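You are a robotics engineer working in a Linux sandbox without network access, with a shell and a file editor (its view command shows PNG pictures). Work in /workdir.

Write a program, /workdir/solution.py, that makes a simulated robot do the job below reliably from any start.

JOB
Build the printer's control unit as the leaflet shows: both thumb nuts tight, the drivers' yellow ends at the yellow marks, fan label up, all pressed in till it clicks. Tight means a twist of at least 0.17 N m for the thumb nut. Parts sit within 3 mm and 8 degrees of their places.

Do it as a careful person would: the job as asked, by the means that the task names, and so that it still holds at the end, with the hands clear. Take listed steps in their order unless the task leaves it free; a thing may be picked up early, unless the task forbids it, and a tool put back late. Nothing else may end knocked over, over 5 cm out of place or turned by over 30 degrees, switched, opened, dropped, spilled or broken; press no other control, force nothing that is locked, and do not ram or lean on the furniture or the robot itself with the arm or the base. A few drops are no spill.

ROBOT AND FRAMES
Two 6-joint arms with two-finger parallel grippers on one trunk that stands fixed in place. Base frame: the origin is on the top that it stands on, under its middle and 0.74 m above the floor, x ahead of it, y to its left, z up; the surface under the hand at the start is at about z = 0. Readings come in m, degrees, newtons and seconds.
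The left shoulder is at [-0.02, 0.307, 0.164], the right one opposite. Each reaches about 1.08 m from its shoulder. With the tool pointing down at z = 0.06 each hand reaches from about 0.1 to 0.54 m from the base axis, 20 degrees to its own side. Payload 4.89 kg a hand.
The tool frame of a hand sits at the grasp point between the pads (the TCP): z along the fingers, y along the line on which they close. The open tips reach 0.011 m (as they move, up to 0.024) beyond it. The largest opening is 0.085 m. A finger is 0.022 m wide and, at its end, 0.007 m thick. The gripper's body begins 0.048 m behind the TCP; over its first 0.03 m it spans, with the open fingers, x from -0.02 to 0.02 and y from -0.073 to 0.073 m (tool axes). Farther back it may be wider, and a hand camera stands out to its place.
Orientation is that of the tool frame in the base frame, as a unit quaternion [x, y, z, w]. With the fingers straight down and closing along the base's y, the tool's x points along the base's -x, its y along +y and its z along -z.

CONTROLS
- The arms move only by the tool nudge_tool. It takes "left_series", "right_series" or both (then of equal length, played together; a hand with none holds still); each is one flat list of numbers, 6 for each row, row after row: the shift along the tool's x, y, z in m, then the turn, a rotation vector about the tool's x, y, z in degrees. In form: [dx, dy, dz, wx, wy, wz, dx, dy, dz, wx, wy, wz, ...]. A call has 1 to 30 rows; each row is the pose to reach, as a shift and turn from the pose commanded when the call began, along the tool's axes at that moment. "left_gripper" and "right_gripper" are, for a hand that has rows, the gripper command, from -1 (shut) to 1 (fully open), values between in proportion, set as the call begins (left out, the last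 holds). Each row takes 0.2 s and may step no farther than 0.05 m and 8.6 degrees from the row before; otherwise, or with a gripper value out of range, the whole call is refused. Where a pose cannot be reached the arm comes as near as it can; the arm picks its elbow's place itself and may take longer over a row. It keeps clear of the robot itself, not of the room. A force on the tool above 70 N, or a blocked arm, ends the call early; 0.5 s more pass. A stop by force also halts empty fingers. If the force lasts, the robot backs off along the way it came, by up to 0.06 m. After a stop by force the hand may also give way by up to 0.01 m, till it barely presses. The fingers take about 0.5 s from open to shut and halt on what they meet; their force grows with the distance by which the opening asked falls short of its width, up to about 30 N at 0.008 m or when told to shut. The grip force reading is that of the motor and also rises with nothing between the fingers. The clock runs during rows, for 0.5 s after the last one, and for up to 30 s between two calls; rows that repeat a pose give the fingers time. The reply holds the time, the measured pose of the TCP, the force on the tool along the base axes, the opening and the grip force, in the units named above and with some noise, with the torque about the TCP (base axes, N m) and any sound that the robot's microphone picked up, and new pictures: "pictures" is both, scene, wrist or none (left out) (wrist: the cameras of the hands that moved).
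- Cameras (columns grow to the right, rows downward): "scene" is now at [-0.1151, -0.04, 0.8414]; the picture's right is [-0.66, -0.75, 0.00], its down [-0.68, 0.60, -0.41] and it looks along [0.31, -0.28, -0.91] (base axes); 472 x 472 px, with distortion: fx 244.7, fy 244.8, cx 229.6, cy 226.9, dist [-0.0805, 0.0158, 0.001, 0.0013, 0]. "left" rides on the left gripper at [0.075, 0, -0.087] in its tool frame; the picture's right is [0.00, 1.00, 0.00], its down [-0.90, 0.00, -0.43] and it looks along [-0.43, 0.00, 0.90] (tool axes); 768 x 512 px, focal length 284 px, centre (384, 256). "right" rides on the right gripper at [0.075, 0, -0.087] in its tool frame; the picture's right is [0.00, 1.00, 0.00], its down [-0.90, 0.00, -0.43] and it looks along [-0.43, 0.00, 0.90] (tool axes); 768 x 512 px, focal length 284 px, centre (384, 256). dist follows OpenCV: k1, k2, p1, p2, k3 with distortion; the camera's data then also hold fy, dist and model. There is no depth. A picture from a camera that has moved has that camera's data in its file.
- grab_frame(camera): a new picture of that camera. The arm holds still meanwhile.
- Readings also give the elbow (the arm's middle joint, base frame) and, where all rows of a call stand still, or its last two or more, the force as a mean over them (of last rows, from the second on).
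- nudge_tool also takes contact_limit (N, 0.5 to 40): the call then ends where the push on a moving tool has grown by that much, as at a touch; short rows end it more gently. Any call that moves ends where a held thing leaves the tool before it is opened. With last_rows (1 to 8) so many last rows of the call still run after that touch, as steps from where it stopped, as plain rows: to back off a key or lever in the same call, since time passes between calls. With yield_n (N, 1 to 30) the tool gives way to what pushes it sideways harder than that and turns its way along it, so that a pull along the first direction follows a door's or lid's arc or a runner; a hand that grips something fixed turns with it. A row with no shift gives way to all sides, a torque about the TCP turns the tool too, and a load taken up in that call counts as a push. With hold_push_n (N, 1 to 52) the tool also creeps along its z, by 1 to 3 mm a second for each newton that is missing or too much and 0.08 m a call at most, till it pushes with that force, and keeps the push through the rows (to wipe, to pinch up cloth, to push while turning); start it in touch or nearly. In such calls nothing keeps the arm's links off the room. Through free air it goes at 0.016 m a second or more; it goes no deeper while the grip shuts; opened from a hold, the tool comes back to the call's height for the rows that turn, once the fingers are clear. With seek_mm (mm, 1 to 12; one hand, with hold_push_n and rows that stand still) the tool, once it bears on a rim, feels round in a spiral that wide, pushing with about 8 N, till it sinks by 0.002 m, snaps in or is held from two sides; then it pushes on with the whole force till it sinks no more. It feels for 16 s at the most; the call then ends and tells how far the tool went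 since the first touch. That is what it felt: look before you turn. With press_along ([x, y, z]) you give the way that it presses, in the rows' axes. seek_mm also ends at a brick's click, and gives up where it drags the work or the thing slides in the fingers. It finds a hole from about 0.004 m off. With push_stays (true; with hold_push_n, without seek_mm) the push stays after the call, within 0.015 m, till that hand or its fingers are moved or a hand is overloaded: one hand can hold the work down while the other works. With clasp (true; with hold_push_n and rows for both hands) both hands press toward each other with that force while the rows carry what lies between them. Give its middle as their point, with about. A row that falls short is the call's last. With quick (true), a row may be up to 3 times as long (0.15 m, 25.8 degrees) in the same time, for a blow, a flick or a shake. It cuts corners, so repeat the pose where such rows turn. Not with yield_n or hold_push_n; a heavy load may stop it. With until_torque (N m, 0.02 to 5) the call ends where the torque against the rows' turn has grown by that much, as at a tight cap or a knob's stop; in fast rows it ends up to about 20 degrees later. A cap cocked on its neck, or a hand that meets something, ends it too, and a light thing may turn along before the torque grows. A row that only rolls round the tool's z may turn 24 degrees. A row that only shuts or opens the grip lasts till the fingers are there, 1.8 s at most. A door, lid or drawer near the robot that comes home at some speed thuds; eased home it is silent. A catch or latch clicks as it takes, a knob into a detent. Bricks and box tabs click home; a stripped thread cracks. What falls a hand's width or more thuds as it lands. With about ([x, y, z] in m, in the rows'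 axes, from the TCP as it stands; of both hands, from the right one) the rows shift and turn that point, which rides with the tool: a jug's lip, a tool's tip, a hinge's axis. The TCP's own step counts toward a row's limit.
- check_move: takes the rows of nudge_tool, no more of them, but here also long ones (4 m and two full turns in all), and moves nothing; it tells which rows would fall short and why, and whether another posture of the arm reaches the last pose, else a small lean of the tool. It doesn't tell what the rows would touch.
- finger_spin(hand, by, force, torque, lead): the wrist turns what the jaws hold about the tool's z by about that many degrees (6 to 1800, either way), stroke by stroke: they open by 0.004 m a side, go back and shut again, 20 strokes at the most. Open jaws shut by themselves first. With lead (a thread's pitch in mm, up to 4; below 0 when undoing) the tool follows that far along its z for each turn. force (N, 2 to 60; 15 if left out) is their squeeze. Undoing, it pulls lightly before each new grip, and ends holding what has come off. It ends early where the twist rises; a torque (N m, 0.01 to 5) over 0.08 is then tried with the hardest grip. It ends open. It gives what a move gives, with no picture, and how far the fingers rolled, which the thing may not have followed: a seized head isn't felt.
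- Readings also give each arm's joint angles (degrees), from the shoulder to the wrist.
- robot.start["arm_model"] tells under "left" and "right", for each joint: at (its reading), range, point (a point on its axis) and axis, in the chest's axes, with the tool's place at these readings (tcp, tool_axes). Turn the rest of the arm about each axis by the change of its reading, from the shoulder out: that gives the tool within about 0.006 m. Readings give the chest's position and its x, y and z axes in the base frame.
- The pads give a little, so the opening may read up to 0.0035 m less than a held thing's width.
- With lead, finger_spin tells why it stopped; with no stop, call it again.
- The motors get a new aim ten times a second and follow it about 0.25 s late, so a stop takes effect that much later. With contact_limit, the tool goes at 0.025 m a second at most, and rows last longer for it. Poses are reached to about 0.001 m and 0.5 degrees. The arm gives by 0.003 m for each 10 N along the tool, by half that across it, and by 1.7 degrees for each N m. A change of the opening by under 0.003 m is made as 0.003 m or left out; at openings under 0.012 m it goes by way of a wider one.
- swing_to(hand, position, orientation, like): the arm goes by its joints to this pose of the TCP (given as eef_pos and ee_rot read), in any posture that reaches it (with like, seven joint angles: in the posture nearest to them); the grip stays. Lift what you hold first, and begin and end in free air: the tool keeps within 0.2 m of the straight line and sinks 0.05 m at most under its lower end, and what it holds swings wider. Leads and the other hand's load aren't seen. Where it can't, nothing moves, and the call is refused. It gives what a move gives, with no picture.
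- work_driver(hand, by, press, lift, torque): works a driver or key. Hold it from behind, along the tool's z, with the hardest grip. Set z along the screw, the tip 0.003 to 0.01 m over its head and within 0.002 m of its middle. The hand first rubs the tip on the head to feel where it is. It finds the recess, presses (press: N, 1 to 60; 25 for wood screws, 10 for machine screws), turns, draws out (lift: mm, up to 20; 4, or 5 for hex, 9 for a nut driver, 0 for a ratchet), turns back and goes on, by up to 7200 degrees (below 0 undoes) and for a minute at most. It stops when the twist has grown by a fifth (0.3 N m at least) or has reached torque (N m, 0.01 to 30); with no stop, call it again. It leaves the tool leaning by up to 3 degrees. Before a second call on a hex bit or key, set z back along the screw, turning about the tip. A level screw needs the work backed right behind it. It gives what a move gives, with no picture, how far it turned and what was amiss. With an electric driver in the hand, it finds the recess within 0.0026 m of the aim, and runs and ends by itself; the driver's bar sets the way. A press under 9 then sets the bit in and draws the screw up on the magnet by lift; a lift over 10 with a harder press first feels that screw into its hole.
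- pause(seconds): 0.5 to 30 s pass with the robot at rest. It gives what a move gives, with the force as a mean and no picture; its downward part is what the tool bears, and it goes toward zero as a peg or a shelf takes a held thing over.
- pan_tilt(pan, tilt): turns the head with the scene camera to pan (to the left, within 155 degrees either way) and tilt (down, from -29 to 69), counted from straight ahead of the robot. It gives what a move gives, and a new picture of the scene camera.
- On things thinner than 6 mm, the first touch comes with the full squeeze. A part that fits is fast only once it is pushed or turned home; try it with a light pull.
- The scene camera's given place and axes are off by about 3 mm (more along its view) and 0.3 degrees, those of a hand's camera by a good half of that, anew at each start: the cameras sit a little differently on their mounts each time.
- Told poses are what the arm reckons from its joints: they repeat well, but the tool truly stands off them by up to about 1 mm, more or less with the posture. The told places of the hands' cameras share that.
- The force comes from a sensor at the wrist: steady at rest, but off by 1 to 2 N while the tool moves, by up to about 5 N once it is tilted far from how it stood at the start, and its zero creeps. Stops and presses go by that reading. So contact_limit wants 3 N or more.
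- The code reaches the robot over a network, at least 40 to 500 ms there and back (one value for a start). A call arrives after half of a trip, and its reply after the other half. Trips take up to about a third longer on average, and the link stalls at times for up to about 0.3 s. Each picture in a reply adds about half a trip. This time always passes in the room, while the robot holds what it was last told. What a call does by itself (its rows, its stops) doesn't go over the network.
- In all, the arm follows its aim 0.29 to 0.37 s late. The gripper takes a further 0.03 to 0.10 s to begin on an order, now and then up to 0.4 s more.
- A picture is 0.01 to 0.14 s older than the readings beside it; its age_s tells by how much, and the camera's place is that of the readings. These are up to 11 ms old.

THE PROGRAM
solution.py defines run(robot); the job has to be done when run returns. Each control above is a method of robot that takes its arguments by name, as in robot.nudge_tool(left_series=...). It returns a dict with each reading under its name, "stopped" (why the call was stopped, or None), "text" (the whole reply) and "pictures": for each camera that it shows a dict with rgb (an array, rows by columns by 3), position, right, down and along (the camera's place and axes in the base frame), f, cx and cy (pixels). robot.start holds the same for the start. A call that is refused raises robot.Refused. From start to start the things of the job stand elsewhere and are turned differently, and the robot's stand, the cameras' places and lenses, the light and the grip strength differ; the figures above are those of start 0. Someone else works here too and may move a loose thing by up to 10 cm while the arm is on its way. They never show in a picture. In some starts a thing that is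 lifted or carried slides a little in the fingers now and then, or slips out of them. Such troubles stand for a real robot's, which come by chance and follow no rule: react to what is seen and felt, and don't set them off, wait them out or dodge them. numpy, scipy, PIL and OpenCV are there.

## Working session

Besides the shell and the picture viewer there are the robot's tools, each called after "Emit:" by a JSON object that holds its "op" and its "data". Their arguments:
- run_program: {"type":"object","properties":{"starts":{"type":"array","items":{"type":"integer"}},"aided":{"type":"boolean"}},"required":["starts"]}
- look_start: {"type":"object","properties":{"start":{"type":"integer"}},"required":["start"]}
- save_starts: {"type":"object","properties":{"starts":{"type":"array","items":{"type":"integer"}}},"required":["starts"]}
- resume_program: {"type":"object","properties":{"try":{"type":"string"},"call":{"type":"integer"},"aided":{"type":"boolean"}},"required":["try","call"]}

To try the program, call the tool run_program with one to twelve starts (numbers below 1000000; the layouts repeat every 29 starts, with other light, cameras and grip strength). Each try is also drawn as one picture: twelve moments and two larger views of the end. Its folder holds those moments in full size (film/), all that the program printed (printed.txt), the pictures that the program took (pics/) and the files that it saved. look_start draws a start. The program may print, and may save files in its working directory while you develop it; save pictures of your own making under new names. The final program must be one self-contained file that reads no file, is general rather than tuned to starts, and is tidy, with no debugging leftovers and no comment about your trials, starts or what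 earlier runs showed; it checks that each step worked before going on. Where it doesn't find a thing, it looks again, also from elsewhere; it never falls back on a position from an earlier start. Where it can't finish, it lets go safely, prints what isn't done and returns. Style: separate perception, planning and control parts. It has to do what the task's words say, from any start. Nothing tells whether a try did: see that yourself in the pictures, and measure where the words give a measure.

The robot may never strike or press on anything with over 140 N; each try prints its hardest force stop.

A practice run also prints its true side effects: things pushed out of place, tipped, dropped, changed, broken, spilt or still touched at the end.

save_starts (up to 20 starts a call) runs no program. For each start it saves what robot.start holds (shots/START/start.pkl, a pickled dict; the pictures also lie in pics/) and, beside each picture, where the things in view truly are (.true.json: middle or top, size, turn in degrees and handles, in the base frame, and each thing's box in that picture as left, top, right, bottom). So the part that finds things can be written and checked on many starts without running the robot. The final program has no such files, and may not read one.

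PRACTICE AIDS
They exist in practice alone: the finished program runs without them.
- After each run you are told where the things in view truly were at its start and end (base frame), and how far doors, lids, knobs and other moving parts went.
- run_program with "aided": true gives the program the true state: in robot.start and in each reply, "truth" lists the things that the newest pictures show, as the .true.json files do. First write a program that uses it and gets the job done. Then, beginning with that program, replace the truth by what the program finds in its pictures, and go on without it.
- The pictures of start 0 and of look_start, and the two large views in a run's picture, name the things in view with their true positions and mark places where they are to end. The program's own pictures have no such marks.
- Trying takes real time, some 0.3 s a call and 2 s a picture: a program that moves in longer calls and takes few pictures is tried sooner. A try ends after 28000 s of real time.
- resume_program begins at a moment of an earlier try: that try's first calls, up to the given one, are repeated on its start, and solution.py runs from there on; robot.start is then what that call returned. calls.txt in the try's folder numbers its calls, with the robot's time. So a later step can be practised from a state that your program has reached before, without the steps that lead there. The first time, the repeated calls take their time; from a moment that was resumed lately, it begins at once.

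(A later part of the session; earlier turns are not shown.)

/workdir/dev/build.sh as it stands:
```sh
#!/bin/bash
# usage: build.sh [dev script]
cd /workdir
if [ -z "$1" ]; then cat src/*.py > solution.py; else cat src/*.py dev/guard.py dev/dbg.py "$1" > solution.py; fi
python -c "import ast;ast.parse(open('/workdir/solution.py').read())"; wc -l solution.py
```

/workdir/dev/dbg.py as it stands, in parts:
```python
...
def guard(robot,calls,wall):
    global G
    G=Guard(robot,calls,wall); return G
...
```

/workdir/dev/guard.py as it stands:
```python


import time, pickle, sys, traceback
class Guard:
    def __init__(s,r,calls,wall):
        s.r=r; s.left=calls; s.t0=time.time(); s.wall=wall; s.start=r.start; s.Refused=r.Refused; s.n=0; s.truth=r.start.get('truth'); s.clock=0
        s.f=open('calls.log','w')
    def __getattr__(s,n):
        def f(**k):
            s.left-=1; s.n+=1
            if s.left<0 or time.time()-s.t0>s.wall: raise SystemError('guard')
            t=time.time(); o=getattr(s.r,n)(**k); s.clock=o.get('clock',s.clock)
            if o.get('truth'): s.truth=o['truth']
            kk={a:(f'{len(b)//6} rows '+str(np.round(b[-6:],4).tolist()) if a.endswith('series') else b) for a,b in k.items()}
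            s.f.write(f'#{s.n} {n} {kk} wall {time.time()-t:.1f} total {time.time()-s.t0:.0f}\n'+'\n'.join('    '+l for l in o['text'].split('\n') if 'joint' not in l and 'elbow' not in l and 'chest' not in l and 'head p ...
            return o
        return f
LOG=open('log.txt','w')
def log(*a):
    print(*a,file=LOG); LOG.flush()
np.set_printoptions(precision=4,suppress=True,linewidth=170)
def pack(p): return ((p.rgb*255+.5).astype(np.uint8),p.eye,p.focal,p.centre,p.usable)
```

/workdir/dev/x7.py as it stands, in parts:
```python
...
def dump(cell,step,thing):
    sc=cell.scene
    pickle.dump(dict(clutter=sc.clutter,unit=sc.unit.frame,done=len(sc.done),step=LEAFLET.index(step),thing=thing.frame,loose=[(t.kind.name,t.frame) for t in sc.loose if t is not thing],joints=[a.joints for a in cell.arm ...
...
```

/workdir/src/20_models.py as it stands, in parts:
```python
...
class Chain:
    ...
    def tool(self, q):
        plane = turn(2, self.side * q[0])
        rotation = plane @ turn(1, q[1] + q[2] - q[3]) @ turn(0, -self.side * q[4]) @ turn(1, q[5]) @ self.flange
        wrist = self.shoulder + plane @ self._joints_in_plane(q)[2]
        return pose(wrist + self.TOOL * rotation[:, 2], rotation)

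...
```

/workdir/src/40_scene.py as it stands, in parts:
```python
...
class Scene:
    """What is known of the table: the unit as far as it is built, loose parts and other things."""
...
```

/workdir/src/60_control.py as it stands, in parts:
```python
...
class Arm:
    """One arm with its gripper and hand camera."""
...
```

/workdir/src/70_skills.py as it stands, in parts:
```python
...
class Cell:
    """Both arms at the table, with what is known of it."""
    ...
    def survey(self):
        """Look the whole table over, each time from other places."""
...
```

```bash
cd /workdir; grep -v '^  File\|^    \|^Traceback\|^<run_path\|^$\|\] unit True' runs/011_start1/log.txt | cut -c1-230 | sed 's/stopped in row \([0-9]*\) ([a-z]* hand): the force on the tool changed.*/TOUCH/' | head -150
```

```text
[13 50s] ===== board
[13 50s] plan board left True short 0.0 lean 20 20 w 16.0 area 282 0.6s
[15 59s] search board L0.70 A0.65 B1.00 [0.1808 0.2272 0.013 ] [ 0.01 -0.    1.  ] -46
[19 68s] gap 0.0161 force [ 1.8  0.3 -1.4]
[20 72s] inhand board 0.63 [-0.1  0.6 -0.2] [ 0.6 -0.2  0.2]
[21 75s] inhand board 0.68 [-0.3 -0.1 -0. ] [ 0.   0.2 -0.1]
[22 77s] lined [ 0.  -0.  16.4] [0.2 0.1 0.2] F [ 0.1 -0.3 -0.7] 0.0161 left joints allow a turn about the tool's z of: [310.0, -40.0]
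[23 80s] down [-0.1 -0.2  1. ] [-0.2 -0.2  0.2] F [-0.9 -0.1  0.1] 0.0161 left joints allow a turn about the tool's z of: [310.0, -40.0] | TOUCH
[24 82s] push [-0.2 -0.2  0.7] [-0.3 -0.1  0.2] F [-2.2  1.9  6.8] 0.0161 left joints allow a turn about the tool's z of: [310.0, -40.0]
[26 86s] rose left joints allow a turn about the tool's z of: [310.0, -40.0]
[27 88s] seated 0.66 [-0.  -0.   0.1] [-0.1 -0.1  0. ]
[27 88s] [('control board', [0.263, -0.132, 0.028], 0, [0.014, 0.042])] [ 0.2625 -0.1313  0.0128]
[27 88s] ===== thumb nut
[28 92s] search thumb  L0.75 A0.67 B1.00 [ 0.4447 -0.0567  0.0091] [0. 0. 1.] 2
[28 92s] plan thumb nut left True short 0.0 lean 0 0 w 23.6 area 159 0.4s
[30 100s] search thumb  L0.89 A0.06 B0.98 [ 0.4443 -0.0579  0.0091] [0. 0. 1.] -12
[34 107s] gap 0.0223 force [-0.2 -0.7 -0.4]
[35 110s] inhand thumb nut 0.78 [-1.  -0.1  2.8] [-0.  -0.1 -0. ]
[36 113s] inhand thumb nut 0.74 [-0.4  0.1 -0.2] [ 0.1 -1.5 -0.1]
[37 115s] lined [ 0.1 -0.4 14.1] [ 0.2  0.  -0. ] F [ 0.5 -0.3  0.4] 0.0223 left joints allow a turn about the tool's z of: [220.0, -120.0]
[38 118s] down [-0.1 -0.3  3. ] [ 0.1  0.1 -0. ] F [ 0.2 -0.1  0.5] 0.0223 left joints allow a turn about the tool's z of: [220.0, -120.0] | TOUCH
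[39 181s] spin [ 0.5  3.4 -0.9] [ -0.8  -5.6 159.9] F [ 0.6 -0.9  0.1] 0.0343 fingers rolled: 1100.0 | strokes: 7
[40 242s] spin [ 0.6  3.6 -3.7] [ -0.7  -4.9 160.3] F [-1.  -0.6  0.3] 0.0343 fingers rolled: 900.0 | strokes: 6
[41 274s] spin [-1.5 -0.3 -3.6] [  0.3   0.5 -30. ] F [-0.2 -0.8  0.9] 0.0343 fingers rolled: 181.0 | strokes: 4 | stopped: the twist at the wrist rose to the torque asked for
[43 277s] rose left joints allow a turn about the tool's z of: [190.0, -150.0]
[44 278s] seated 0.82 [-0.1  0.1  0. ] [-0. -0.  0.]
[44 278s] [('thumb nut', [0.296, -0.214, 0.025], 0, [0.016, 0.034])] [ 0.2962 -0.2158  0.0151]
[44 278s] ===== thumb nut
[45 282s] search thumb  L0.81 A0.65 B1.00 [0.4199 0.0104 0.0091] [0. 0. 1.] 36
[45 282s] plan thumb nut left True short 0.0 lean 0 0 w 23.6 area 159 0.4s
[46 286s] search thumb  L0.87 A0.37 B1.00 [0.42   0.0103 0.0091] [0. 0. 1.] 8
[50 294s] gap 0.024 force [ 0.1 -0.8 -0.9]
[51 297s] inhand thumb nut 0.69 [-0.6 -0.2  0.9] [ 0.1 -1.6 -0.1]
[53 301s] inhand thumb nut 0.65 [-0.3 -0.1  0.5] [ 0.  -0.7 -0. ]
[54 304s] lined [ 0.5 -0.6 14.1] [-0.2 -0.1  0.4] F [ 0.4 -0.5  0.3] 0.024 left joints allow a turn about the tool's z of: [220.0, -120.0]
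[55 307s] down [ 0.1  0.4 -1.4] [ 0.2 -0.1  0. ] F [-0.8 -0.8  2. ] 0.024 left joints allow a turn about the tool's z of: [220.0, -120.0]
[56 327s] spin [ 1.8 -2.7 -4.4] [  0.3   1.4 -20. ] F [ 0.5 -0.3  0.8] 0.0 fingers rolled: 200.0 | strokes: 2 | stopped: the grip shut on nothing
[57 329s] spin [ 1.8 -2.7 -4.4] [  0.3   1.4 -20. ] F [0.3 0.  0.6] 0.0 fingers rolled: 0.0 | strokes: 0 | stopped: the jaws are shut, and hold nothing
[58 332s] spin [ 1.8 -2.7 -4.4] [  0.3   1.4 -20. ] F [ 0.7 -0.3  0.9] 0.0 fingers rolled: 0.0 | strokes: 0 | stopped: the jaws are shut, and hold nothing
[60 335s] rose left joints allow a turn about the tool's z of: [200.0, -140.0]
[62 338s] seated 0.3 [-0.   0.   9.7] [-0.  0. -0.]
[62 338s] [] [ 0.2297 -0.0498  0.0143]
[62 338s] ===== driver
[64 356s] search driver L0.77 A0.56 B1.00 [ 0.2596 -0.3092  0.0073] [ 0.99  0.   -0.11] 12
[64 356s] plan driver right False short 0.0 lean 48 49 w 20.7 area 23 0.8s
[65 362s] search driver L0.94 A0.41 B0.99 [ 0.2598 -0.3091  0.0073] [ 0.99  0.   -0.11] 12
[69 371s] gap 0.0204 force [ 1.1 -0.3 -1.7]
[70 375s] inhand driver 0.82 [-1.   0.3  2.6] [-0.1  1.2  0.2]
[75 385s] plan driver right True short 0.0 lean 20 20 w 12.0 area 138 0.1s
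[77 390s] search driver L0.67 A0.49 B1.00 [ 0.2426 -0.3155  0.0118] [0. 0. 1.] 121
[81 399s] gap 0.012 force [ 0.8 -0.2 -0.6]
[82 402s] inhand driver 0.53 [-0.4 -0.4 -0.9] [-0.1 -4.7  0.1]
[83 405s] inhand driver 0.48 [-0.4 -0.1 -0.3] [-0.  -1.4  0. ]
[84 408s] lined [-0.4  0.1  8. ] [0.2 0.2 0.1] F [ 0.8 -0.1 -0.6] 0.012 right joints allow a turn about the tool's z of: [150.0, -190.0]
[85 409s] down [-0.1 -0.3  6.1] [0.2 0.1 0.1] F [ 1.2 -0.4 -0.5] 0.012 right joints allow a turn about the tool's z of: [150.0, -190.0] | TOUCH
[86 420s] push10 [0.8 0.1 3. ] [-0.3  0.6 -0. ] F [ 0.  -0.4  0.3] 0.012 right joints allow a turn about the tool's z of: [150.0, -190.0] | the right tool went since the first touch: [-0.0006, 0.0013, -0.0032] | stopped in row 8 (
[87 423s] push18 [ 0.4 -0.1  1.8] [-0.2  0.5  0.1] F [-4.3 -1.5 17.6] 0.012 right joints allow a turn about the tool's z of: [150.0, -190.0]
[88 425s] push28 [ 0.4 -0.   1.6] [-0.1  0.5  0.1] F [-6.7 -2.6 27.6] 0.012 right joints allow a turn about the tool's z of: [150.0, -190.0]
[89 428s] push36 [0.6 0.4 0.8] [0.3 0.5 0. ] F [-10.9  -2.2  36.3] 0.012 right joints allow a turn about the tool's z of: [150.0, -190.0] | heard: snap
[91 431s] rose right joints allow a turn about the tool's z of: [150.0, -190.0]
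[93 435s] seated 0.71 [ 0.  -0.1  0.3] [-0.  0. -0.]
[93 435s] [('stepper driver', [0.224, -0.191, 0.03], 0, [0.018, 0.042])] [ 0.2243 -0.1917  0.0177]
[93 435s] ===== driver
[94 438s] search driver L0.83 A0.57 B0.99 [ 0.3117 -0.4314  0.0073] [ 0.99  0.   -0.11] 39
[94 438s] plan driver right False short 0.0 lean 41 56 w 20.7 area 26 0.7s
[95 445s] search driver L0.91 A0.08 B0.97 [ 0.3116 -0.4295  0.0073] [ 0.99  0.   -0.11] 39
[99 454s] gap 0.0204 force [ 1.4 -0.8 -1.2]
[101 461s] inhand driver 0.3 [-0.2 -0.4  0.1] [-0.2  3.6 -0. ]
[105 468s] plan driver right True short 0.0 lean 20 20 w 20.7 area 14 0.1s
[107 472s] search driver L0.79 A0.50 B1.00 [ 0.2565 -0.329   0.0118] [0. 0. 1.] 89
[111 482s] gap 0.0204 force [ 0.9 -0.4 -0.6]
[112 484s] inhand driver 0.5 [ 0.5 -0.6  0.3] [-0.3  1.1 -0.1]
[113 488s] inhand driver 0.51 [-0.9 -0.5  0.6] [-0.2 -1.  -0.1]
[114 490s] lined [-0.6 -0.2  7.7] [ 0.2  0.2 -0.2] F [ 0.9 -0.5 -0.1] 0.0204 right joints allow a turn about the tool's z of: [210.0, -130.0]
[115 492s] down [0.5 0.1 1.5] [ 0.3  0.1 -0.1] F [ 0.8 -0.1  1. ] 0.0204 right joints allow a turn about the tool's z of: [210.0, -130.0] | TOUCH
[116 494s] push10 [0.9 0.  1.3] [ 0.2  0.2 -0. ] F [-0.7 -1.6 10.2] 0.0204 right joints allow a turn about the tool's z of: [210.0, -130.0]
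[117 497s] push18 [ 0.7  0.5 -0.2] [ 0.3  0.3 -0.1] F [-3.9 -0.7 17.5] 0.0204 right joints allow a turn about the tool's z of: [210.0, -130.0] | heard: snap
[118 499s] push28 [ 0.8  0.5 -0.6] [ 0.3  0.3 -0.1] F [-4.4 -3.6 29.3] 0.0204 right joints allow a turn about the tool's z of: [210.0, -130.0]
[119 502s] push36 [ 0.8  0.4 -1.7] [ 0.3  0.3 -0.1] F [-5.8 -5.4 36.1] 0.0211 right joints allow a turn about the tool's z of: [210.0, -130.0]
[121 505s] rose right joints allow a turn about the tool's z of: [210.0, -130.0]
[123 508s] seated 0.82 [-0.  -0.1 -0.5] [ 0. -0. -0.]
[123 508s] [('stepper driver', [0.227, -0.162, 0.03], 0, [0.018, 0.042])] [ 0.2289 -0.1617  0.0174]
[123 508s] ===== driver
[124 512s] search driver L0.81 A0.50 B0.98 [ 0.1902 -0.3973  0.0073] [ 0.99  0.   -0.11] -53
[124 512s] TROUBLE no plan
[126 517s] ===== driver
[127 519s] search driver L0.58 A0.33 B1.00 [ 0.1388 -0.3205  0.0073] [ 0.99  0.   -0.11] -106
[127 519s] plan driver right False short 0.0 lean 35 35 w 20.7 area 52 3.8s
[129 530s] search driver L0.00 A-0.00 B0.00 [ 0.1308 -0.3285  0.0118] [ 0.  0. -1.] -20
[129 530s] PICKFAIL the driver is not where it was 0.0665
[144 613s] search driver L0.87 A0.50 B0.99 [ 0.0935 -0.3078  0.0073] [ 0.99  0.   -0.11] 85
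[144 613s] plan driver right False short 0.0 lean 41 56 w 20.7 area 26 0.3s
[145 620s] search driver L0.96 A0.00 B0.01 [ 0.0961 -0.2999  0.0118] [0. 0. 1.] 25
[145 620s] PICKFAIL the driver is not where it was 0.0665
[160 696s] search driver L0.83 A0.60 B0.99 [ 0.1893 -0.3976  0.0073] [ 0.99  0.   -0.11] -54
[160 696s] TROUBLE no plan
[162 701s] ===== driver
[163 703s] search driver L0.88 A0.46 B0.99 [ 0.0936 -0.3077  0.0073] [ 0.99  0.   -0.11] 85
[163 703s] plan driver right False short 0.0 lean 41 56 w 20.7 area 26 0.5s
[164 710s] search driver L0.96 A-0.00 B0.01 [ 0.0936 -0.2992  0.0073] [ 0.99  0.   -0.11] -63
[164 710s] PICKFAIL the driver is not where it was 0.066
[179 794s] search driver L0.83 A0.61 B0.99 [ 0.1891 -0.3975  0.0073] [ 0.99  0.   -0.11] -54
[179 794s] TROUBLE no plan
[181 800s] ===== radio
[182 814s] search radio L0.82 A0.69 B0.99 [0.4356 0.1978 0.0093] [ 0.    0.98 -0.17] 42
[182 814s] plan radio left False short 0.0 lean 0 0 w 16.6 area 97 1.2s
[184 825s] search radio L0.81 A0.60 B1.00 [0.4353 0.1969 0.0093] [ 0.    0.98 -0.17] 42
[188 834s] gap 0.0168 force [-0.1 -0.6 -0.3]
[189 838s] inhand radio 0.82 [-0.4  0.2 -1. ] [ 0.1 -0.7 -0.1]
[193 847s] plan radio left True short 0.0 lean 65 35 w 16.6 area 44 0.1s
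[193 847s] PICKFAIL no way for the left arm 0.0247
[207 931s] search radio L0.83 A0.69 B0.99 [0.4343 0.2285 0.0093] [ 0.    0.98 -0.17] -180
[207 931s] plan radio left True short 0.0 lean 65 35 w 16.6 area 44 0.1s
[208 939s] PICKFAIL no way for the left arm 0.0847
[222 1020s] search radio L0.82 A0.72 B0.99 [0.4341 0.2289 0.0093] [ 0.    0.98 -0.17] -180
[222 1020s] plan radio left True short 0.0 lean 65 35 w 16.6 area 44 0.1s
[223 1029s] PICKFAIL no way for the left arm 0.0852
[237 1111s] search radio L0.84 A0.69 B0.99 [0.4342 0.2287 0.0093] [ 0.    0.98 -0.17] -180
[237 1111s] plan radio left True short 0.0 lean 65 35 w 16.6 area 44 0.1s
[238 1119s] PICKFAIL no way for the left arm 0.0852
[252 1198s] search radio L0.83 A0.70 B0.99 [0.4341 0.2286 0.0093] [ 0.    0.98 -0.17] -180
[252 1198s] plan radio left True short 0.0 lean 65 35 w 16.6 area 44 0.2s
[253 1207s] PICKFAIL no way for the left arm 0.0847
[266 1275s] TROUBLE too many
[268 1280s] ===== relay
[270 1292s] search relay L0.92 A0.76 B0.99 [0.323  0.306  0.0078] [0. 1. 0.] -147
[270 1292s] plan relay left False short 0.0 lean 0 0 w 19.6 area 229 0.8s
[271 1297s] search relay L0.90 A0.63 B0.99 [0.3225 0.3063 0.0078] [0. 1. 0.] -147
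[275 1306s] gap 0.0197 force [-0.3 -0.3  0.5]
[276 1309s] inhand relay 0.8 [-0.1  0.5 -0.6] [0.  1.4 0. ]
[280 1317s] plan relay left True short 0.0 lean 62 28 w 19.6 area 156 0.1s
[282 1322s] search relay L0.89 A0.42 B1.00 [0.2484 0.1542 0.0078] [0. 1. 0.] 151
[286 1331s] gap 0.0197 force [-2.4  0.8 -0.5]
[287 1335s] inhand relay 0.67 [ 0.7 -0.3  0.3] [ 0.1  1.5 -0.2]
[288 1339s] inhand relay 0.65 [-0.2 -0.   0.2] [ 0.1 -1.1 -0.1]
[289 1343s] lined [0.5 0.2 8.1] [ 0.1 -0.1 -0. ] F [-1.4  0.1  1.1] 0.0197 left joints allow a turn about the tool's z of: [230.0, -110.0]
[290 1344s] down [ 0.2 -0.1  6. ] [-0.  -0.1 -0. ] F [-0.8  0.5  2.4] 0.0197 left joints allow a turn about the tool's z of: [230.0, -110.0] | TOUCH
[291 1362s] push10 [-0.3  3.1  4. ] [-1.8 -0.4  1.1] F [9.  1.6 9. ] 0.0197 left joints allow a turn about the tool's z of: [230.0, -110.0] | the left tool went since the first touch: [-0.0042, -0.0003, -0.0021]
[292 1364s] push18 [-0.2  3.4  0. ] [-1.9 -0.5  1.1] F [ 8.3  4.3 13.6] 0.0197 left joints allow a turn about the tool's z of: [230.0, -110.0] | heard: snap
[293 1366s] push28 [-0.3  3.3 -0.5] [-2.3 -0.4  1.2] F [ 7.5  8.1 27. ] 0.0197 left joints allow a turn about the tool's z of: [230.0, -110.0]
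[294 1369s] push36 [-0.2  3.  -1.7] [-2.7 -0.5  1. ] F [ 7.  11.5 34.6] 0.0197 left joints allow a turn about the tool's z of: [230.0, -110.0]
[296 1373s] rose left joints allow a turn about the tool's z of: [230.0, -110.0]
[298 1376s] seated 0.85 [-0.1  0.1 -3.9] [-0. -0. -0.]
[298 1376s] [('relay', [0.255, -0.183, 0.028], 2, [0.016, 0.041])] [ 0.2554 -0.1837  0.0169]
[298 1376s] ===== terminal block
[299 1382s] search termin L0.87 A0.67 B1.00 [ 0.3459 -0.3311  0.0063] [0. 1. 0.] -153
[299 1382s] plan terminal block right False short 0.0 lean 48 42 w 18.6 area 117 1.2s
[302 1394s] search termin L0.80 A0.49 B1.00 [ 0.3481 -0.3299  0.0063] [0. 1. 0.] -153
[306 1403s] gap 0.0192 force [ 0.  -0.7  0.1]
[307 1406s] inhand terminal block 0.58 [ 0.2 -0.2 -0.5] [-0.1  1.3 -0.1]
```

```bash
cd /workdir; cat > dev/lg.sh <<'E'
#!/bin/bash
grep -v '^  File\|^    \|^Traceback\|^<run_path\|^$\|\] unit True\|\] rose [a-z]* joints allow[^|]*$' /workdir/runs/$1/log.txt | sed 's/stopped in row \([0-9]*\) ([a-z]* hand): the force on the tool changed.*/TOUCH/; s/[a-z]* joints allow a turn about the tool.s z of: \[[^]]*\] *|* *//; s/  */ /g; s/\[ /[/g; s/ \]/]/g' | cut -c1-${2:-200}
E
chmod +x dev/lg.sh; for k in 0 2 3; do echo "#### $k"; dev/lg.sh 011_start$k | awk '/===== thumb/{p=1} /===== driver/{p=0} p' | grep -v 'search'; done; dev/lg.sh 011_start4;  dev/lg.sh 011_start7; grep -A12 '^#86 ' runs/011_start1/calls.log | grep -i 'stopped' ; grep -A22 '^#86 ' runs/011_start1/calls.log | grep -i 'stopped'
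```

```text
#### 0
[26 76s] ===== thumb nut
[27 81s] TROUBLE no plan
[29 114s] ===== thumb nut
[30 116s] plan thumb nut right True short 0.0 lean 0 0 w 23.6 area 159 0.2s
[36 130s] gap 0.0225 force [0.1 0.1 -1.6]
[37 133s] inhand thumb nut 0.67 [-1.8 -0.7 0.9] [-0.2 1.2 0.]
[38 136s] inhand thumb nut 0.65 [-0.7 0.1 0.7] [0. 0.5 -0.]
[39 139s] lined [-0. 0.3 13.9] [0.2 0.2 -0.1] F [-0.2 0.2 -0.6] 0.0225 
[40 140s] down [0. -0.3 9.4] [0. 0.3 -0.1] F [-1.3 -0.1 -0.1] 0.0225 TOUCH
[41 202s] spin [-1.4 -1.9 5.2] [0.2 0.3 -17.3] F [0. 0. -0.5] 0.0344 fingers rolled: 730.0 | strokes: 5
[42 271s] spin [-2.7 -2.7 2.2] [-0.1 1.3 -16.5] F [-0.2 -0.3 -0.4] 0.0344 fingers rolled: 1080.0 | strokes: 7
[43 313s] spin [0.9 1.4 0.8] [1.6 5.2 149.] F [0. 0.2 -0.2] 0.0344 fingers rolled: 362.0 | strokes: 5 | stopped: the twist at the wrist rose to the torque asked for
[46 318s] seated 0.0 [0. 0. 0.] [0. 0. 0.]
[46 318s] [('thumb nut', [0.35, -0.516, 0.025], 0, [0.016, 0.034])] [0.3518 -0.5154 0.0151]
#### 2
[28 92s] ===== thumb nut
[29 97s] TROUBLE no plan
[31 131s] ===== thumb nut
[32 133s] plan thumb nut right True short 0.0 lean 0 0 w 23.6 area 159 0.3s
[37 146s] gap 0.0225 force [0.2 -0.5 -0.5]
[38 150s] inhand thumb nut 0.63 [-0.4 0.8 0.7] [0.3 -1.4 0.1]
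[39 153s] inhand thumb nut 0.62 [-0.3 0.1 0.3] [0. 0.2 0.]
[40 156s] lined [0. -0.2 13.6] [-0.1 0. 0.2] F [-0.2 -0.5 -0.3] 0.0225 
[41 158s] down [0.1 -0.8 9.] [-0.2 0. 0.2] F [-0.6 -0.1 -0.1] 0.0225 TOUCH
[42 219s] spin [-0.8 1. 9.6] [-0.6 -1.9 92.1] F [-0.1 -0.2 0.3] 0.0 fingers rolled: 505.0 | strokes: 4 | stopped: the grip shut on nothing
[43 222s] spin [-0.8 1. 9.6] [-0.6 -1.9 92.1] F [-0.1 -0.1 0.3] 0.0 fingers rolled: 0.0 | strokes: 0 | stopped: the jaws are shut, and hold nothing
[44 224s] spin [-0.8 1. 9.6] [-0.6 -1.9 92.1] F [0.3 -0.4 0.2] 0.0 fingers rolled: 0.0 | strokes: 0 | stopped: the jaws are shut, and hold nothing
[47 230s] seated 0.92 [-0. 0.1 3.3] [-0. -0. -0.]
[47 230s] [('thumb nut', [0.348, -0.579, 0.029], 0, [0.02, 0.038])] [0.3483 -0.5807 0.0168]
#### 3
[28 90s] ===== thumb nut
[29 95s] plan thumb nut left True short 0.0 lean 0 0 w 23.6 area 159 0.2s
[30 98s] TROUBLE no plan
[32 113s] ===== thumb nut
[33 116s] plan thumb nut left True short 0.0 lean 0 0 w 23.6 area 159 0.4s
[34 120s] TROUBLE no plan
[12 44s] ===== board
[12 44s] TROUBLE no plan
[12 43s] ===== board
[12 43s] TROUBLE no plan
    stopped in row 8 (right hand): it sank and bears again, or is held from two sides; the commanded pose is now the measured one
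```

```bash
cd /workdir; cat > dev/tiles.py <<'E'
import sys,cv2,glob,numpy as np
# tiles.py run lo hi [pattern] [size] [cols]
r,lo,hi=sys.argv[1],int(sys.argv[2]),int(sys.argv[3]); pat=sys.argv[4] if len(sys.argv)>4 else ''; size=int(sys.argv[5]) if len(sys.argv)>5 else 200; n=int(sys.argv[6]) if len(sys.argv)>6 else 6
fs=[f for f in sorted(glob.glob(f'/workdir/runs/{r}/T*.jpg')) if lo<=int(f.split('/')[-1][1:5])<=hi and any(p in f.split('/')[-1] for p in pat.split(','))]
ims=[cv2.resize(cv2.imread(f),(size,size),interpolation=cv2.INTER_AREA) for f in fs]
while len(ims)%n: ims.append(np.zeros_like(ims[0]))
cv2.imwrite('/workdir/v/a.png',np.vstack([np.hstack(ims[i:i+n]) for i in range(0,len(ims),n)]))
E
python dev/tiles.py 011_start1 28 62 '' 280 5
```

```text
(no output)
```

View /workdir/v/a.png

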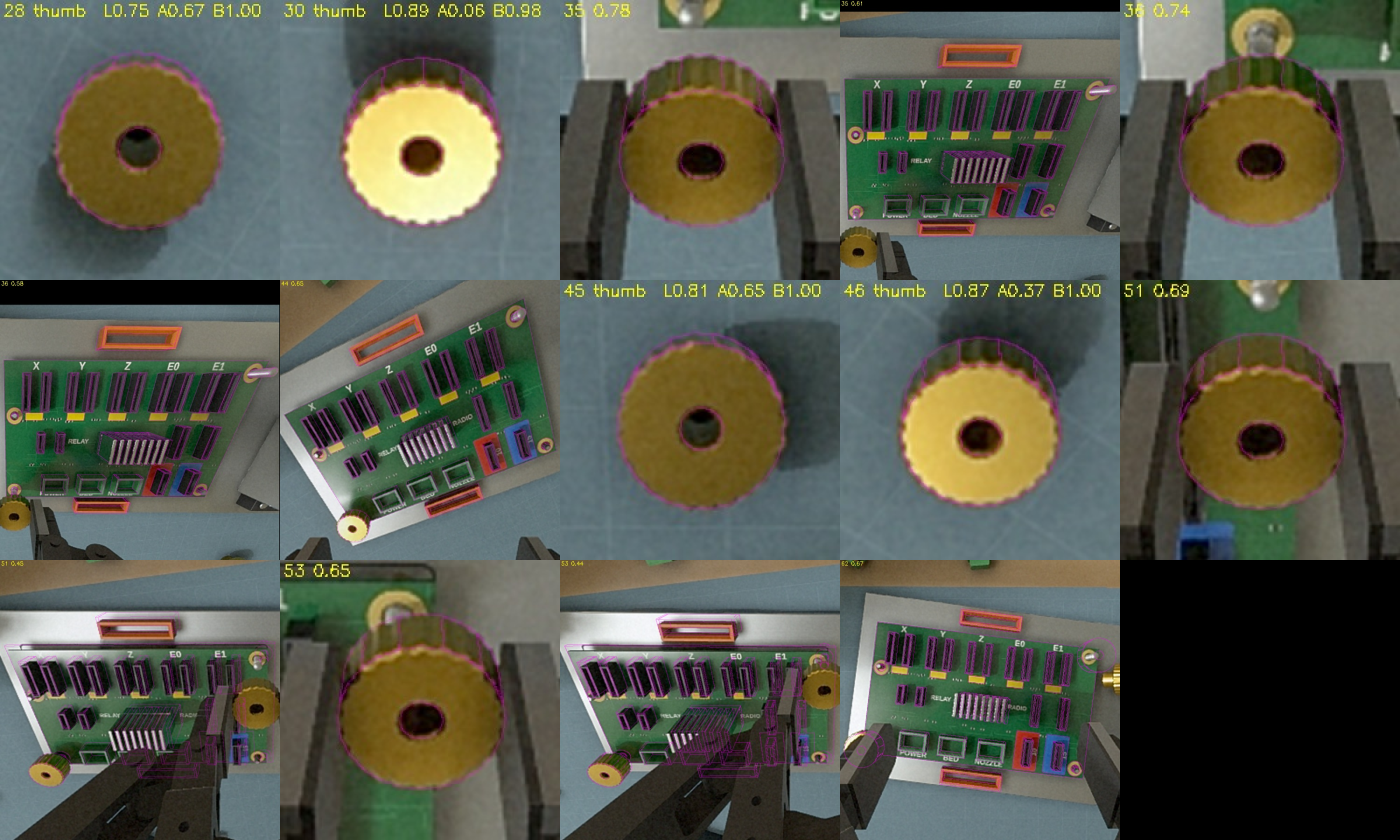

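```bash
cd /workdir; dev/lg.sh 011_start1 | awk '/^\[307 /{p=1} p' | grep -v 'search.*L0.[789].*B[01].[09]\|\] gap'; echo; grep 'unit ' runs/011_start1/log.txt | sed 's/  */ /g' | head -12
```

```text
[307 1406s] inhand terminal block 0.58 [0.2 -0.2 -0.5] [-0.1 1.3 -0.1]
[311 1414s] plan terminal block left True short 3.4 lean 0 0 w 12.6 area 235 0.1s
[319 1435s] inhand terminal block 0.53 [1.1 0.1 0.4] [0.1 1.8 -0.1]
[320 1439s] inhand terminal block 0.72 [-1.1 0.2 1.3] [0.1 -0.7 -0.]
[321 1443s] lined [-0.3 -0.3 9.4] [-0.2 -0. 0.1] F [-0.8 -1.2 1.] 0.0127 
[322 1444s] down [-0.1 0.1 1.1] [-0.2 -0. 0.1] F [0.3 -0.4 1.3] 0.0127 
[325 1449s] seated 0.76 [0. -0.1 1.1] [0. 0. -0.]
[325 1449s] [('terminal block', [0.29, -0.182, 0.029], 0, [0.018, 0.039])] [0.2889 -0.1832 0.0158]
[325 1449s] ===== terminal block
[326 1453s] search termin L0.69 A0.60 B0.84 [0.1434 -0.2351 0.0063] [0. 1. 0.] 144
[326 1453s] TROUBLE no plan
[328 1480s] ===== terminal block
[329 1481s] plan terminal block right True short 0.0 lean 62 28 w 18.6 area 74 0.1s
[330 1487s] PICKFAIL no way for the right arm 0.0269
[345 1561s] plan terminal block left False short 0.0 lean 0 0 w 18.6 area 145 0.5s
[354 1587s] inhand terminal block 0.84 [-0.7 0. 2.3] [0.1 -1.9 -0.1]
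[358 1596s] plan terminal block left True short 0.0 lean 48 42 w 18.6 area 53 0.1s
[366 1614s] inhand terminal block 0.79 [-0.7 -0.2 1.6] [-0.1 2.4 0.1]
[367 1618s] inhand terminal block 0.71 [-0.4 0.2 -3.1] [-0. 3.1 0.1]
[368 1621s] lined [0.3 -0.5 9.4] [0. -0.1 0.1] F [-0.2 0.6 0.1] 0.0187 
[369 1622s] down [0.2 0.1 7.3] [0. -0.1 0.1] F [-1. 0.8 0.] 0.0187 TOUCH
[370 1630s] push10 [0.4 -0.9 4.] [-0.6 1. 0.5] F [0.4 1.7 2.7] 0.0187 the left tool went since the first touch: [-0.0011, -0.0006, -0.0003] | stopped in row 8 (left hand): it sank and bears again, or 
[371 1632s] push18 [0.3 -0.7 2.5] [-1.1 0.8 0.4] F [-1.6 3.2 18.6] 0.0187 heard: snap
[372 1634s] push28 [0.2 -0.4 -0.4] [-1.3 1. 0.3] F [-1.1 6.9 25.9] 0.0187 
[373 1637s] push36 [0.2 -0.6 -2.3] [-1.7 0.9 0.2] F [-2.7 8.3 37.4] 0.0187 
[377 1644s] seated 0.87 [-0. -0.1 -0.5] [0. -0. 0.]
[377 1644s] [('terminal block', [0.298, -0.124, 0.028], 0, [0.017, 0.038])] [0.296 -0.1247 0.0164]
[377 1644s] ===== red fuse
[378 1648s] plan red fuse left False short 0.0 lean 0 0 w 18.8 area 51 0.4s
[384 1666s] inhand red fuse 0.89 [-1. -0.3 1.1] [0. -0.3 0.1]
[388 1674s] plan red fuse left True short 2.3 lean 62 28 w 18.8 area 34 0.1s
[397 1696s] inhand red fuse 0.71 [-0.4 -0.3 0.7] [0.1 -1.1 -0.]
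[398 1699s] inhand red fuse 0.67 [-0.2 -0.1 -0.4] [-0.1 -1.8 0.1]
[399 1702s] lined [-0.2 -0.5 8.7] [-0.1 -0.2 -0.2] F [-0.8 -0.2 0.9] 0.0187 
[400 1703s] down [-0. -0.6 8.3] [-0.1 -0.2 -0.2] F [-1.2 0.2 0.9] 0.0187 TOUCH
[401 1713s] push10 [-0.2 -0.9 0.1] [0. 2.5 -0.9] F [-1.5 0.2 1.] 0.0187 the left tool went since the first touch: [0.0008, 0.0009, -0.0068] | heard: snap | stopped in row 8 (left hand): it sank and be
[402 1716s] push18 [-0.2 -1. -0.2] [-0. 3.2 -1.1] F [-6.1 2.6 18.5] 0.0187 
[403 1718s] push28 [-0.3 -0.9 -1.1] [0. 3.6 -1.2] F [-7.1 3.2 27.1] 0.0187 
[404 1721s] push36 [-0.8 -1.1 -1.6] [0. 3.8 -1.2] F [-8.3 4.4 34.1] 0.0187 
[408 1728s] seated 0.55 [-0. -0. 0.3] [0. -0. 0.]
[408 1728s] [('blade fuse', [0.3, -0.097, 0.027], 0, [0.017, 0.036])] [0.2975 -0.0977 0.0159]
[408 1728s] ===== blue fuse
[409 1733s] plan blue fuse left True short 0.0 lean 48 42 w 18.8 area 25 0.1s
[411 1742s] search blue f L0.57 A0.37 B1.00 [0.4358 -0.1153 0.0025] [1. 0. 0.] 83
[416 1754s] inhand blue fuse 0.63 [-0.2 -0. 0.3] [0. -0.8 -0.]
[417 1757s] inhand blue fuse 0.61 [-0.5 -0. -0.3] [0. -1.7 -0.]
[418 1760s] lined [0.3 0.2 9.5] [-0. -0.2 -0.] F [-1.6 -0.1 0.7] 0.0187 
[419 1762s] down [0.7 0. 7.1] [-0. -0.2 -0.] F [-2.1 -0.4 0.] 0.0187 TOUCH
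[420 1779s] push10 [-7.4 2.2 1.7] [-0.4 1.2 -0.6] F [-11.4 5.4 12.2] 0.0197 the left tool went since the first touch: [-0.0032, -0.0072, -0.0037]
[421 1782s] push18 [-7.5 2.1 1.7] [-0.3 1.4 -0.8] F [-13. 5.6 17.5] 0.0197 
[422 1784s] push28 [-7.7 2. 1.1] [-0.5 1.8 -0.8] F [-15.2 6.9 28.2] 0.0199 
[423 1786s] push36 [-7.8 2. 1.] [-0.6 2.3 -0.9] F [-16.3 7.3 36.] 0.0199 
[427 1793s] seated 0.37 [-0. -0. -0.2] [0. -0. 0.]
[427 1793s] [('blade fuse', [0.301, -0.082, 0.023], 116, [0.016, 0.029])] [0.3005 -0.0742 0.0163]
[427 1793s] ===== fan bridge
[427 1793s] plan fan bridge right False short 0.0 lean 41 49 w 4.0 area 353 2.7s
[429 1804s] search fan br L0.62 A0.87 B0.82 [0.5123 -0.332 0.025] [1. -0. -0.] 24

[13 50s] unit True 0.75 [ 1.4 1.3 -1.1] [0.1 0.2 0.2] z -0.5 0.3s
[20 72s] unit True 0.86 [-0.3 0.2 0.8] [ 0.1 -0.3 -0.1] z 0.6 0.4s
[21 75s] unit True 0.89 [ 0.1 0. -1.6] [-0. 0. -0.1] z -1.0 0.4s
[27 88s] unit True 0.67 [-0. -0.2 0.5] [-0.1 -0.4 0.3] z -0.2 0.3s
[35 110s] unit True 0.61 [-1.1 -0.6 -0.3] [0.3 0.4 0.1] z -0.9 0.7s
[36 113s] unit True 0.58 [ 0.2 -0.3 0.3] [-0. 0. -0.1] z -0.6 1.1s
[44 278s] unit True 0.65 [-1. 0.3 0.2] [ 0. 0.1 -0.2] z -0.5 1.4s
[51 297s] unit True 0.45 [5. 5.1 5.1] [-0.1 0. 0.3] z 4.6 1.3s
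[53 301s] unit True 0.44 [0. 0.4 0.2] [ 0.1 -0.3 -0.2] z 5.1 1.6s
[62 338s] unit True 0.67 [-4.1 -5.8 -5.5] [ 0. 0.5 -0. ] z -0.9 1.3s
[82 402s] unit True 0.58 [ 0.4 -0.1 0.7] [-0.3 -0.6 0.2] z 0.3 2.3s
[83 405s] unit True 0.52 [0. 0.4 0.1] [-0.1 0. -0.4] z 0.4 1.6s
```

```bash
cd /workdir; dev/lg.sh 011_start2 170 | awk '/===== driver/{p=1} p' | grep -v 'search.*L0.[789].*B[01].[09]\|\] gap\|lined\|\] seated' | sed 's/the [a-z]* tool went since the first touch/went/'
```

```text
[47 230s] ===== driver
[48 242s] plan driver right False short 0.0 lean 41 56 w 20.7 area 26 1.2s
[54 263s] inhand driver 0.59 [-0.5 0.6 -1.4] [0.1 0.9 0.4]
[58 272s] plan driver right True short 0.0 lean 20 20 w 12.0 area 138 0.1s
[60 278s] search driver L0.16 A-0.89 B1.00 [0.1514 -0.6279 0.01] [0. -0.99 -0.13] 29
[60 278s] PICKFAIL the driver is not where it was 0.0575
[76 366s] search driver L0.62 A0.64 B0.98 [0.3267 -0.7382 0.0073] [0.99 0. -0.11] -165
[76 366s] plan driver right False short 0.0 lean 0 0 w 20.7 area 52 1.7s
[82 385s] inhand driver 0.81 [-1.7 -0.7 -0.2] [-0.2 -2.1 -0.1]
[86 395s] plan driver right False short 0.0 lean 48 49 w 20.7 area 23 0.4s
[88 400s] PICKFAIL the driver is not where it was 0.0655
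[103 480s] plan driver right False short 0.0 lean 35 35 w 20.7 area 52 7.0s
[109 504s] inhand driver 0.69 [-0.6 -0.6 -0.6] [-0.2 3.5 0.1]
[113 513s] plan driver right False short 0.0 lean 48 49 w 20.7 area 23 0.5s
[115 517s] search driver L0.68 A0.57 B1.00 [0.1674 -0.573 0.0073] [0.99 0. -0.11] -91
[120 532s] inhand driver 0.73 [-0.4 -0.2 0.5] [-0.1 0.9 0.1]
[124 541s] TROUBLE too many
[126 545s] ===== driver
[126 545s] plan driver right True short 0.0 lean 20 20 w 20.7 area 14 0.1s
[133 565s] inhand driver 0.35 [-1.5 0.1 -0.6] [0. -2. -0.]
[134 569s] inhand driver 0.19 [0. 0. -1.] [0. 2.2 -0.]
[136 574s] down [0.1 0.7 -0.4] [0. -0.2 -0.1] F [-0.2 -1.1 1.9] 0.0205 TOUCH
[137 577s] push10 [0.1 0.8 -0.6] [-0.1 0. -0.1] F [-1.3 0.2 8.4] 0.0205 
[138 580s] push18 [-0. 1.1 -1.] [-0.2 -0.1 -0.1] F [-2.6 2.3 18.4] 0.0205 
[139 582s] push28 [0.2 1. -1.7] [-0.3 0.1 -0.2] F [-3.8 4.6 28.9] 0.0205 
[140 585s] push36 [0.2 1. -1.8] [-0.3 0.1 -0.2] F [-2.8 5.4 38.1] 0.0205 
[144 593s] [('stepper driver', [0.345, -0.466, 0.031], 0, [0.019, 0.043])] [0.344 -0.468 0.0182]
[144 593s] ===== driver
[145 597s] TROUBLE no plan
[147 623s] ===== driver
[148 625s] plan driver right False short 0.0 lean 62 35 w 20.7 area 26 0.3s
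[154 646s] inhand driver 0.66 [1.1 0. -0.1] [0.1 1.3 -0.]
[158 654s] plan driver right True short 0.0 lean 20 20 w 12.0 area 138 0.1s
[160 660s] search driver L0.56 A0.29 B1.00 [0.145 -0.6135 0.0118] [0. 0. 1.] 180
[165 673s] inhand driver 0.41 [0.6 0. 0.2] [-0. -0.7 0.]
[166 677s] inhand driver 0.38 [0.8 0. 0.3] [-0. 0. 0.]
[168 682s] down [0.3 0.3 0.3] [-0.1 0.4 -0.] F [0.6 -0.7 1.] 0.012 TOUCH
[169 685s] push10 [0.5 0.5 0.2] [-0.2 0.3 0.] F [-0.2 -0.2 9.4] 0.012 
[170 688s] push18 [-0.1 0.6 -0.8] [-0.3 0.2 0.] F [-3.9 2. 20.] 0.012 heard: snap
[171 690s] push28 [-0. 0.6 -0.8] [-0.5 0.4 -0.] F [-5.9 3.4 29.3] 0.012 
[172 693s] push36 [0.1 0.8 -1.1] [-0.4 0.1 0.] F [-5. 2.9 34.5] 0.012 
[176 700s] [('stepper driver', [0.34, -0.525, 0.03], 0, [0.018, 0.042])] [0.3411 -0.5254 0.0183]
[176 700s] ===== driver
[177 704s] search driver L0.63 A0.53 B0.99 [0.2256 -0.7709 0.0073] [0.99 0. -0.11] -111
[177 704s] plan driver right False short 0.0 lean 62 35 w 20.7 area 26 0.8s
[183 724s] inhand driver 0.78 [-0.4 -0.3 0.6] [-0.1 2. -0.]
[187 733s] plan driver right True short 0.0 lean 20 20 w 20.7 area 14 0.1s
[195 756s] inhand driver 0.3 [-1. -0. -0.6] [0. -1.5 -0.1]
[196 759s] inhand driver 0.31 [-0.3 -0. -0.5] [0. -0.8 -0.1]
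[198 764s] down [-0.4 -0.1 0.] [0.1 -0.1 0.] F [0.1 -0.8 2.2] 0.0205 TOUCH
[199 767s] push10 [-0.4 0.1 -0.1] [-0. -0. 0.1] F [-0.6 0.2 8.2] 0.0205 
[200 770s] push18 [-0.2 0.3 -0.6] [0.1 -0. 0.] F [-2.5 2.7 17.8] 0.0205 
[201 772s] push28 [-0.3 0.3 -1.] [-0. -0. 0.1] F [0.3 4. 26.2] 0.0205 
[202 775s] push36 [-0.8 -0.1 -2.5] [0. -0.2 0.2] F [-4.4 7.4 34.4] 0.0227 heard: snap
[206 783s] [('stepper driver', [0.337, -0.554, 0.03], 0, [0.018, 0.042])] [0.3375 -0.556 0.019]
[206 783s] ===== radio
[207 799s] search radio L0.51 A0.01 B0.98 [0.3735 -0.2396 0.0188] [0. 0. 1.] 64
[208 803s] search radio L0.50 A0.00 B0.98 [0.373 -0.2395 0.0188] [0. 0. 1.] 64
[209 807s] plan radio right True short 0.0 lean 44 56 w 16.6 area 39 0.2s
[216 828s] inhand radio 0.8 [1.7 0.6 -3.3] [0.5 4.3 -0.4]
[216 828s] unit False 0.24 [0. 0. 0.] [0. 0. 0.] z 1.2 4.2s
[216 828s] TROUBLE the chassis is not where it was
[218 836s] ===== relay
[219 846s] plan relay right True short 0.0 lean 62 28 w 19.6 area 156 0.2s
[228 876s] inhand relay 0.52 [1.4 0.4 0.9] [-0.1 0. 0.2]
[229 880s] inhand relay 0.27 [0.6 0.1 0.9] [0. -1.6 -0.]
[229 880s] unit False 0.39 [0. 0. 0.] [0. 0. 0.] z 1.8 2.5s
[229 880s] TROUBLE the chassis is not where it was
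[231 887s] ===== terminal block
[232 892s] plan terminal block right True short 0.0 lean 55 35 w 18.6 area 60 0.1s
[232 892s] PICKFAIL no way for the right arm 0.0853
[247 964s] plan terminal block right False short 0.0 lean 0 0 w 18.6 area 145 0.4s
[253 980s] inhand terminal block 0.52 [-0.9 0.7 1.4] [0.1 -1.1 0.2]
[257 990s] plan terminal block right True short 3.2 lean 41 49 w 18.6 area 54 0.1s
[265 1011s] inhand terminal block 0.0 [-0. 0. -0.] [0. -0. 0.]
[265 1011s] unit False 0.07 [0. 0. 0.] [0. 0. 0.] z 1.4 6.4s
[265 1011s] TROUBLE the chassis is not where it was
[267 1018s] ===== terminal block
[268 1022s] plan terminal block right False short 0.0 lean 41 49 w 18.6 area 112 1.2s
[275 1044s] inhand terminal block 0.76 [0.6 0.6 -0.8] [0. 2.5 0.2]
[279 1053s] plan terminal block right True short 0.0 lean 20 20 w 18.6 area 141 0.1s
[286 1070s] inhand terminal block 0.63 [0.9 0. -0.9] [-0.1 1. 0.1]
[287 1074s] inhand terminal block 0.69 [1. -0. -0.7] [-0.3 0.8 0.1]
[287 1074s] unit False 0.45 [0. 0. 0.] [0. 0. 0.] z 1.1 1.6s
[287 1074s] TROUBLE the chassis is not where it was
[289 1079s] ===== terminal block
[290 1082s] plan terminal block right True short 1.9 lean 48 42 w 18.6 area 53 0.1s
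[297 1103s] inhand terminal block 0.85 [-0.4 0.7 -0.8] [-0. 0.7 0.2]
[297 1103s] unit False 0.02 [0. 0. 0.] [0. 0. 0.] z 1.1 3.6s
[297 1103s] TROUBLE the chassis is not where it was
[299 1111s] ===== red fuse
[300 1115s] plan red fuse right True short 2.3 lean 62 28 w 18.8 area 34 0.2s
[307 1136s] inhand red fuse 0.48 [0.8 0. -0.3] [0. 3.6 -0.]
[308 1138s] TROUBLE the right hand met something (TOUCH
[310 1142s] ===== blue fuse
[311 1147s] plan blue fuse right False short 0.0 lean 0 0 w 18.8 area 51 0.6s
[312 1150s] search blue f L0.67 A0.76 B1.00 [0.4271 -0.4644 0.0025] [1. 0. 0.] 99
[317 1162s] inhand blue fuse 0.39 [-0.3 0.1 0.] [0. 0.2 -0.1]
[321 1172s] plan blue fuse right True short 0.0 lean 55 35 w 18.8 area 27 0.2s
[330 1196s] inhand blue fuse 0.59 [1.1 0.2 -0.4] [-0. 1.3 -0.]
[330 1196s] unit False 0.32 [0. 0. 0.] [0. 0. 0.] z 1.5 0.9s
[330 1196s] TROUBLE the chassis is not where it was
[332 1201s] ===== fan bridge
[332 1201s] plan fan bridge right False short 0.0 lean 41 49 w 4.0 area 353 3.1s
[339 1229s] inhand fan bridge 0.6 [0.4 1.4 -0.9] [0.2 0.1 -0.3]
[343 1241s] plan fan bridge right True short 0.0 lean 0 0 w 52.0 area 264 0.2s
[346 1250s] search fan br L0.30 A-0.30 B0.81 [0.4139 -0.8154 0.0274] [1. -0. -0.] 109
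[346 1250s] PICKFAIL the fan bridge is not where it was 0.0853
[360 1328s] plan fan bridge right False short 0.0 lean 41 49 w 4.0 area 353 3.6s
[361 1336s] search fan br L0.62 A0.77 B0.90 [0.4367 -0.8147 0.027] [1. -0. 0.] -132
[366 1353s] inhand fan bridge 0.63 [0.4 0.4 -1.1] [-0.2 -0.2 0.]
[370 1365s] plan fan bridge right True short 0.0 lean 0 0 w 52.0 area 264 0.1s
[373 1374s] search fan br L0.25 A-0.40 B0.79 [0.3896 -0.8228 0.0284] [1. -0. -0.] 136
[373 1374s] PICKFAIL the fan bridge is not where it was 0.0853
[387 1452s] plan fan bridge right False short 0.0 lean 41 49 w 4.0 area 353 1.9s
[388 1459s] search fan br L0.57 A0.74 B0.92 [0.415 -0.8252 0.027] [1. -0. 0.] -149
[393 1476s] inhand fan bridge 0.63 [0.4 0.7 -1.7] [-0. -0.1 0.]
[397 1488s] plan fan bridge right True short 0.0 lean 0 0 w 52.0 area 264 0.1s
[400 1497s] search fan br L0.12 A-0.07 B0.65 [0.4167 -0.8198 0.0268] [1. 0.01 -0.] 63
[400 1497s] PICKFAIL the fan bridge is not where it was 0.0853
[414 1568s] TROUBLE too many
[416 1573s] ===== fan
[417 1582s] plan fan right True short 0.0 lean 0 0 w 50.0 area 297 0.2s
[424 1604s] inhand fan 0.68 [-1.4 0.8 -0.7] [0. 0.3 -0.]
[424 1604s] unit False 0.18 [0. 0. 0.] [0. 0. 0.] z 1.2 1.6s
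[424 1604s] TROUBLE the chassis is not where it was
```

```bash
cd /workdir; cat > dev/x8.py <<'E'
def run(robot):
    robot=guard(robot,30,300)
    D=[]; _p=Arm.picture
    def picture(self):
        p=_p(self); D.append(('survey',self.name,pack(p),np.array([[5.,5,5,0.001]]),G.truth)); return p
    Arm.picture=picture
    Scene.remap=lambda s,p: True
    cell=Cell(robot)
    try: cell.survey()
    finally: pickle.dump(D,open('data.pkl','wb'))
E
dev/build.sh dev/x8.py; ls runs/011_start*/state*.pkl; df -h /workdir | tail -1; du -sh runs
```

```text
1798 solution.py
runs/011_start0/state107.pkl
runs/011_start0/state27.pkl
runs/011_start0/state349.pkl
runs/011_start0/state363.pkl
runs/011_start0/state47.pkl
runs/011_start1/state124.pkl
runs/011_start1/state160.pkl
runs/011_start1/state179.pkl
runs/011_start1/state326.pkl
runs/011_start2/state145.pkl
runs/011_start2/state29.pkl
runs/011_start3/state30.pkl
runs/011_start3/state34.pkl
runs/011_start4/state12.pkl
runs/011_start7/state12.pkl
/dev/vda        252G  2.6G   79G   4% /
1006M	runs
```

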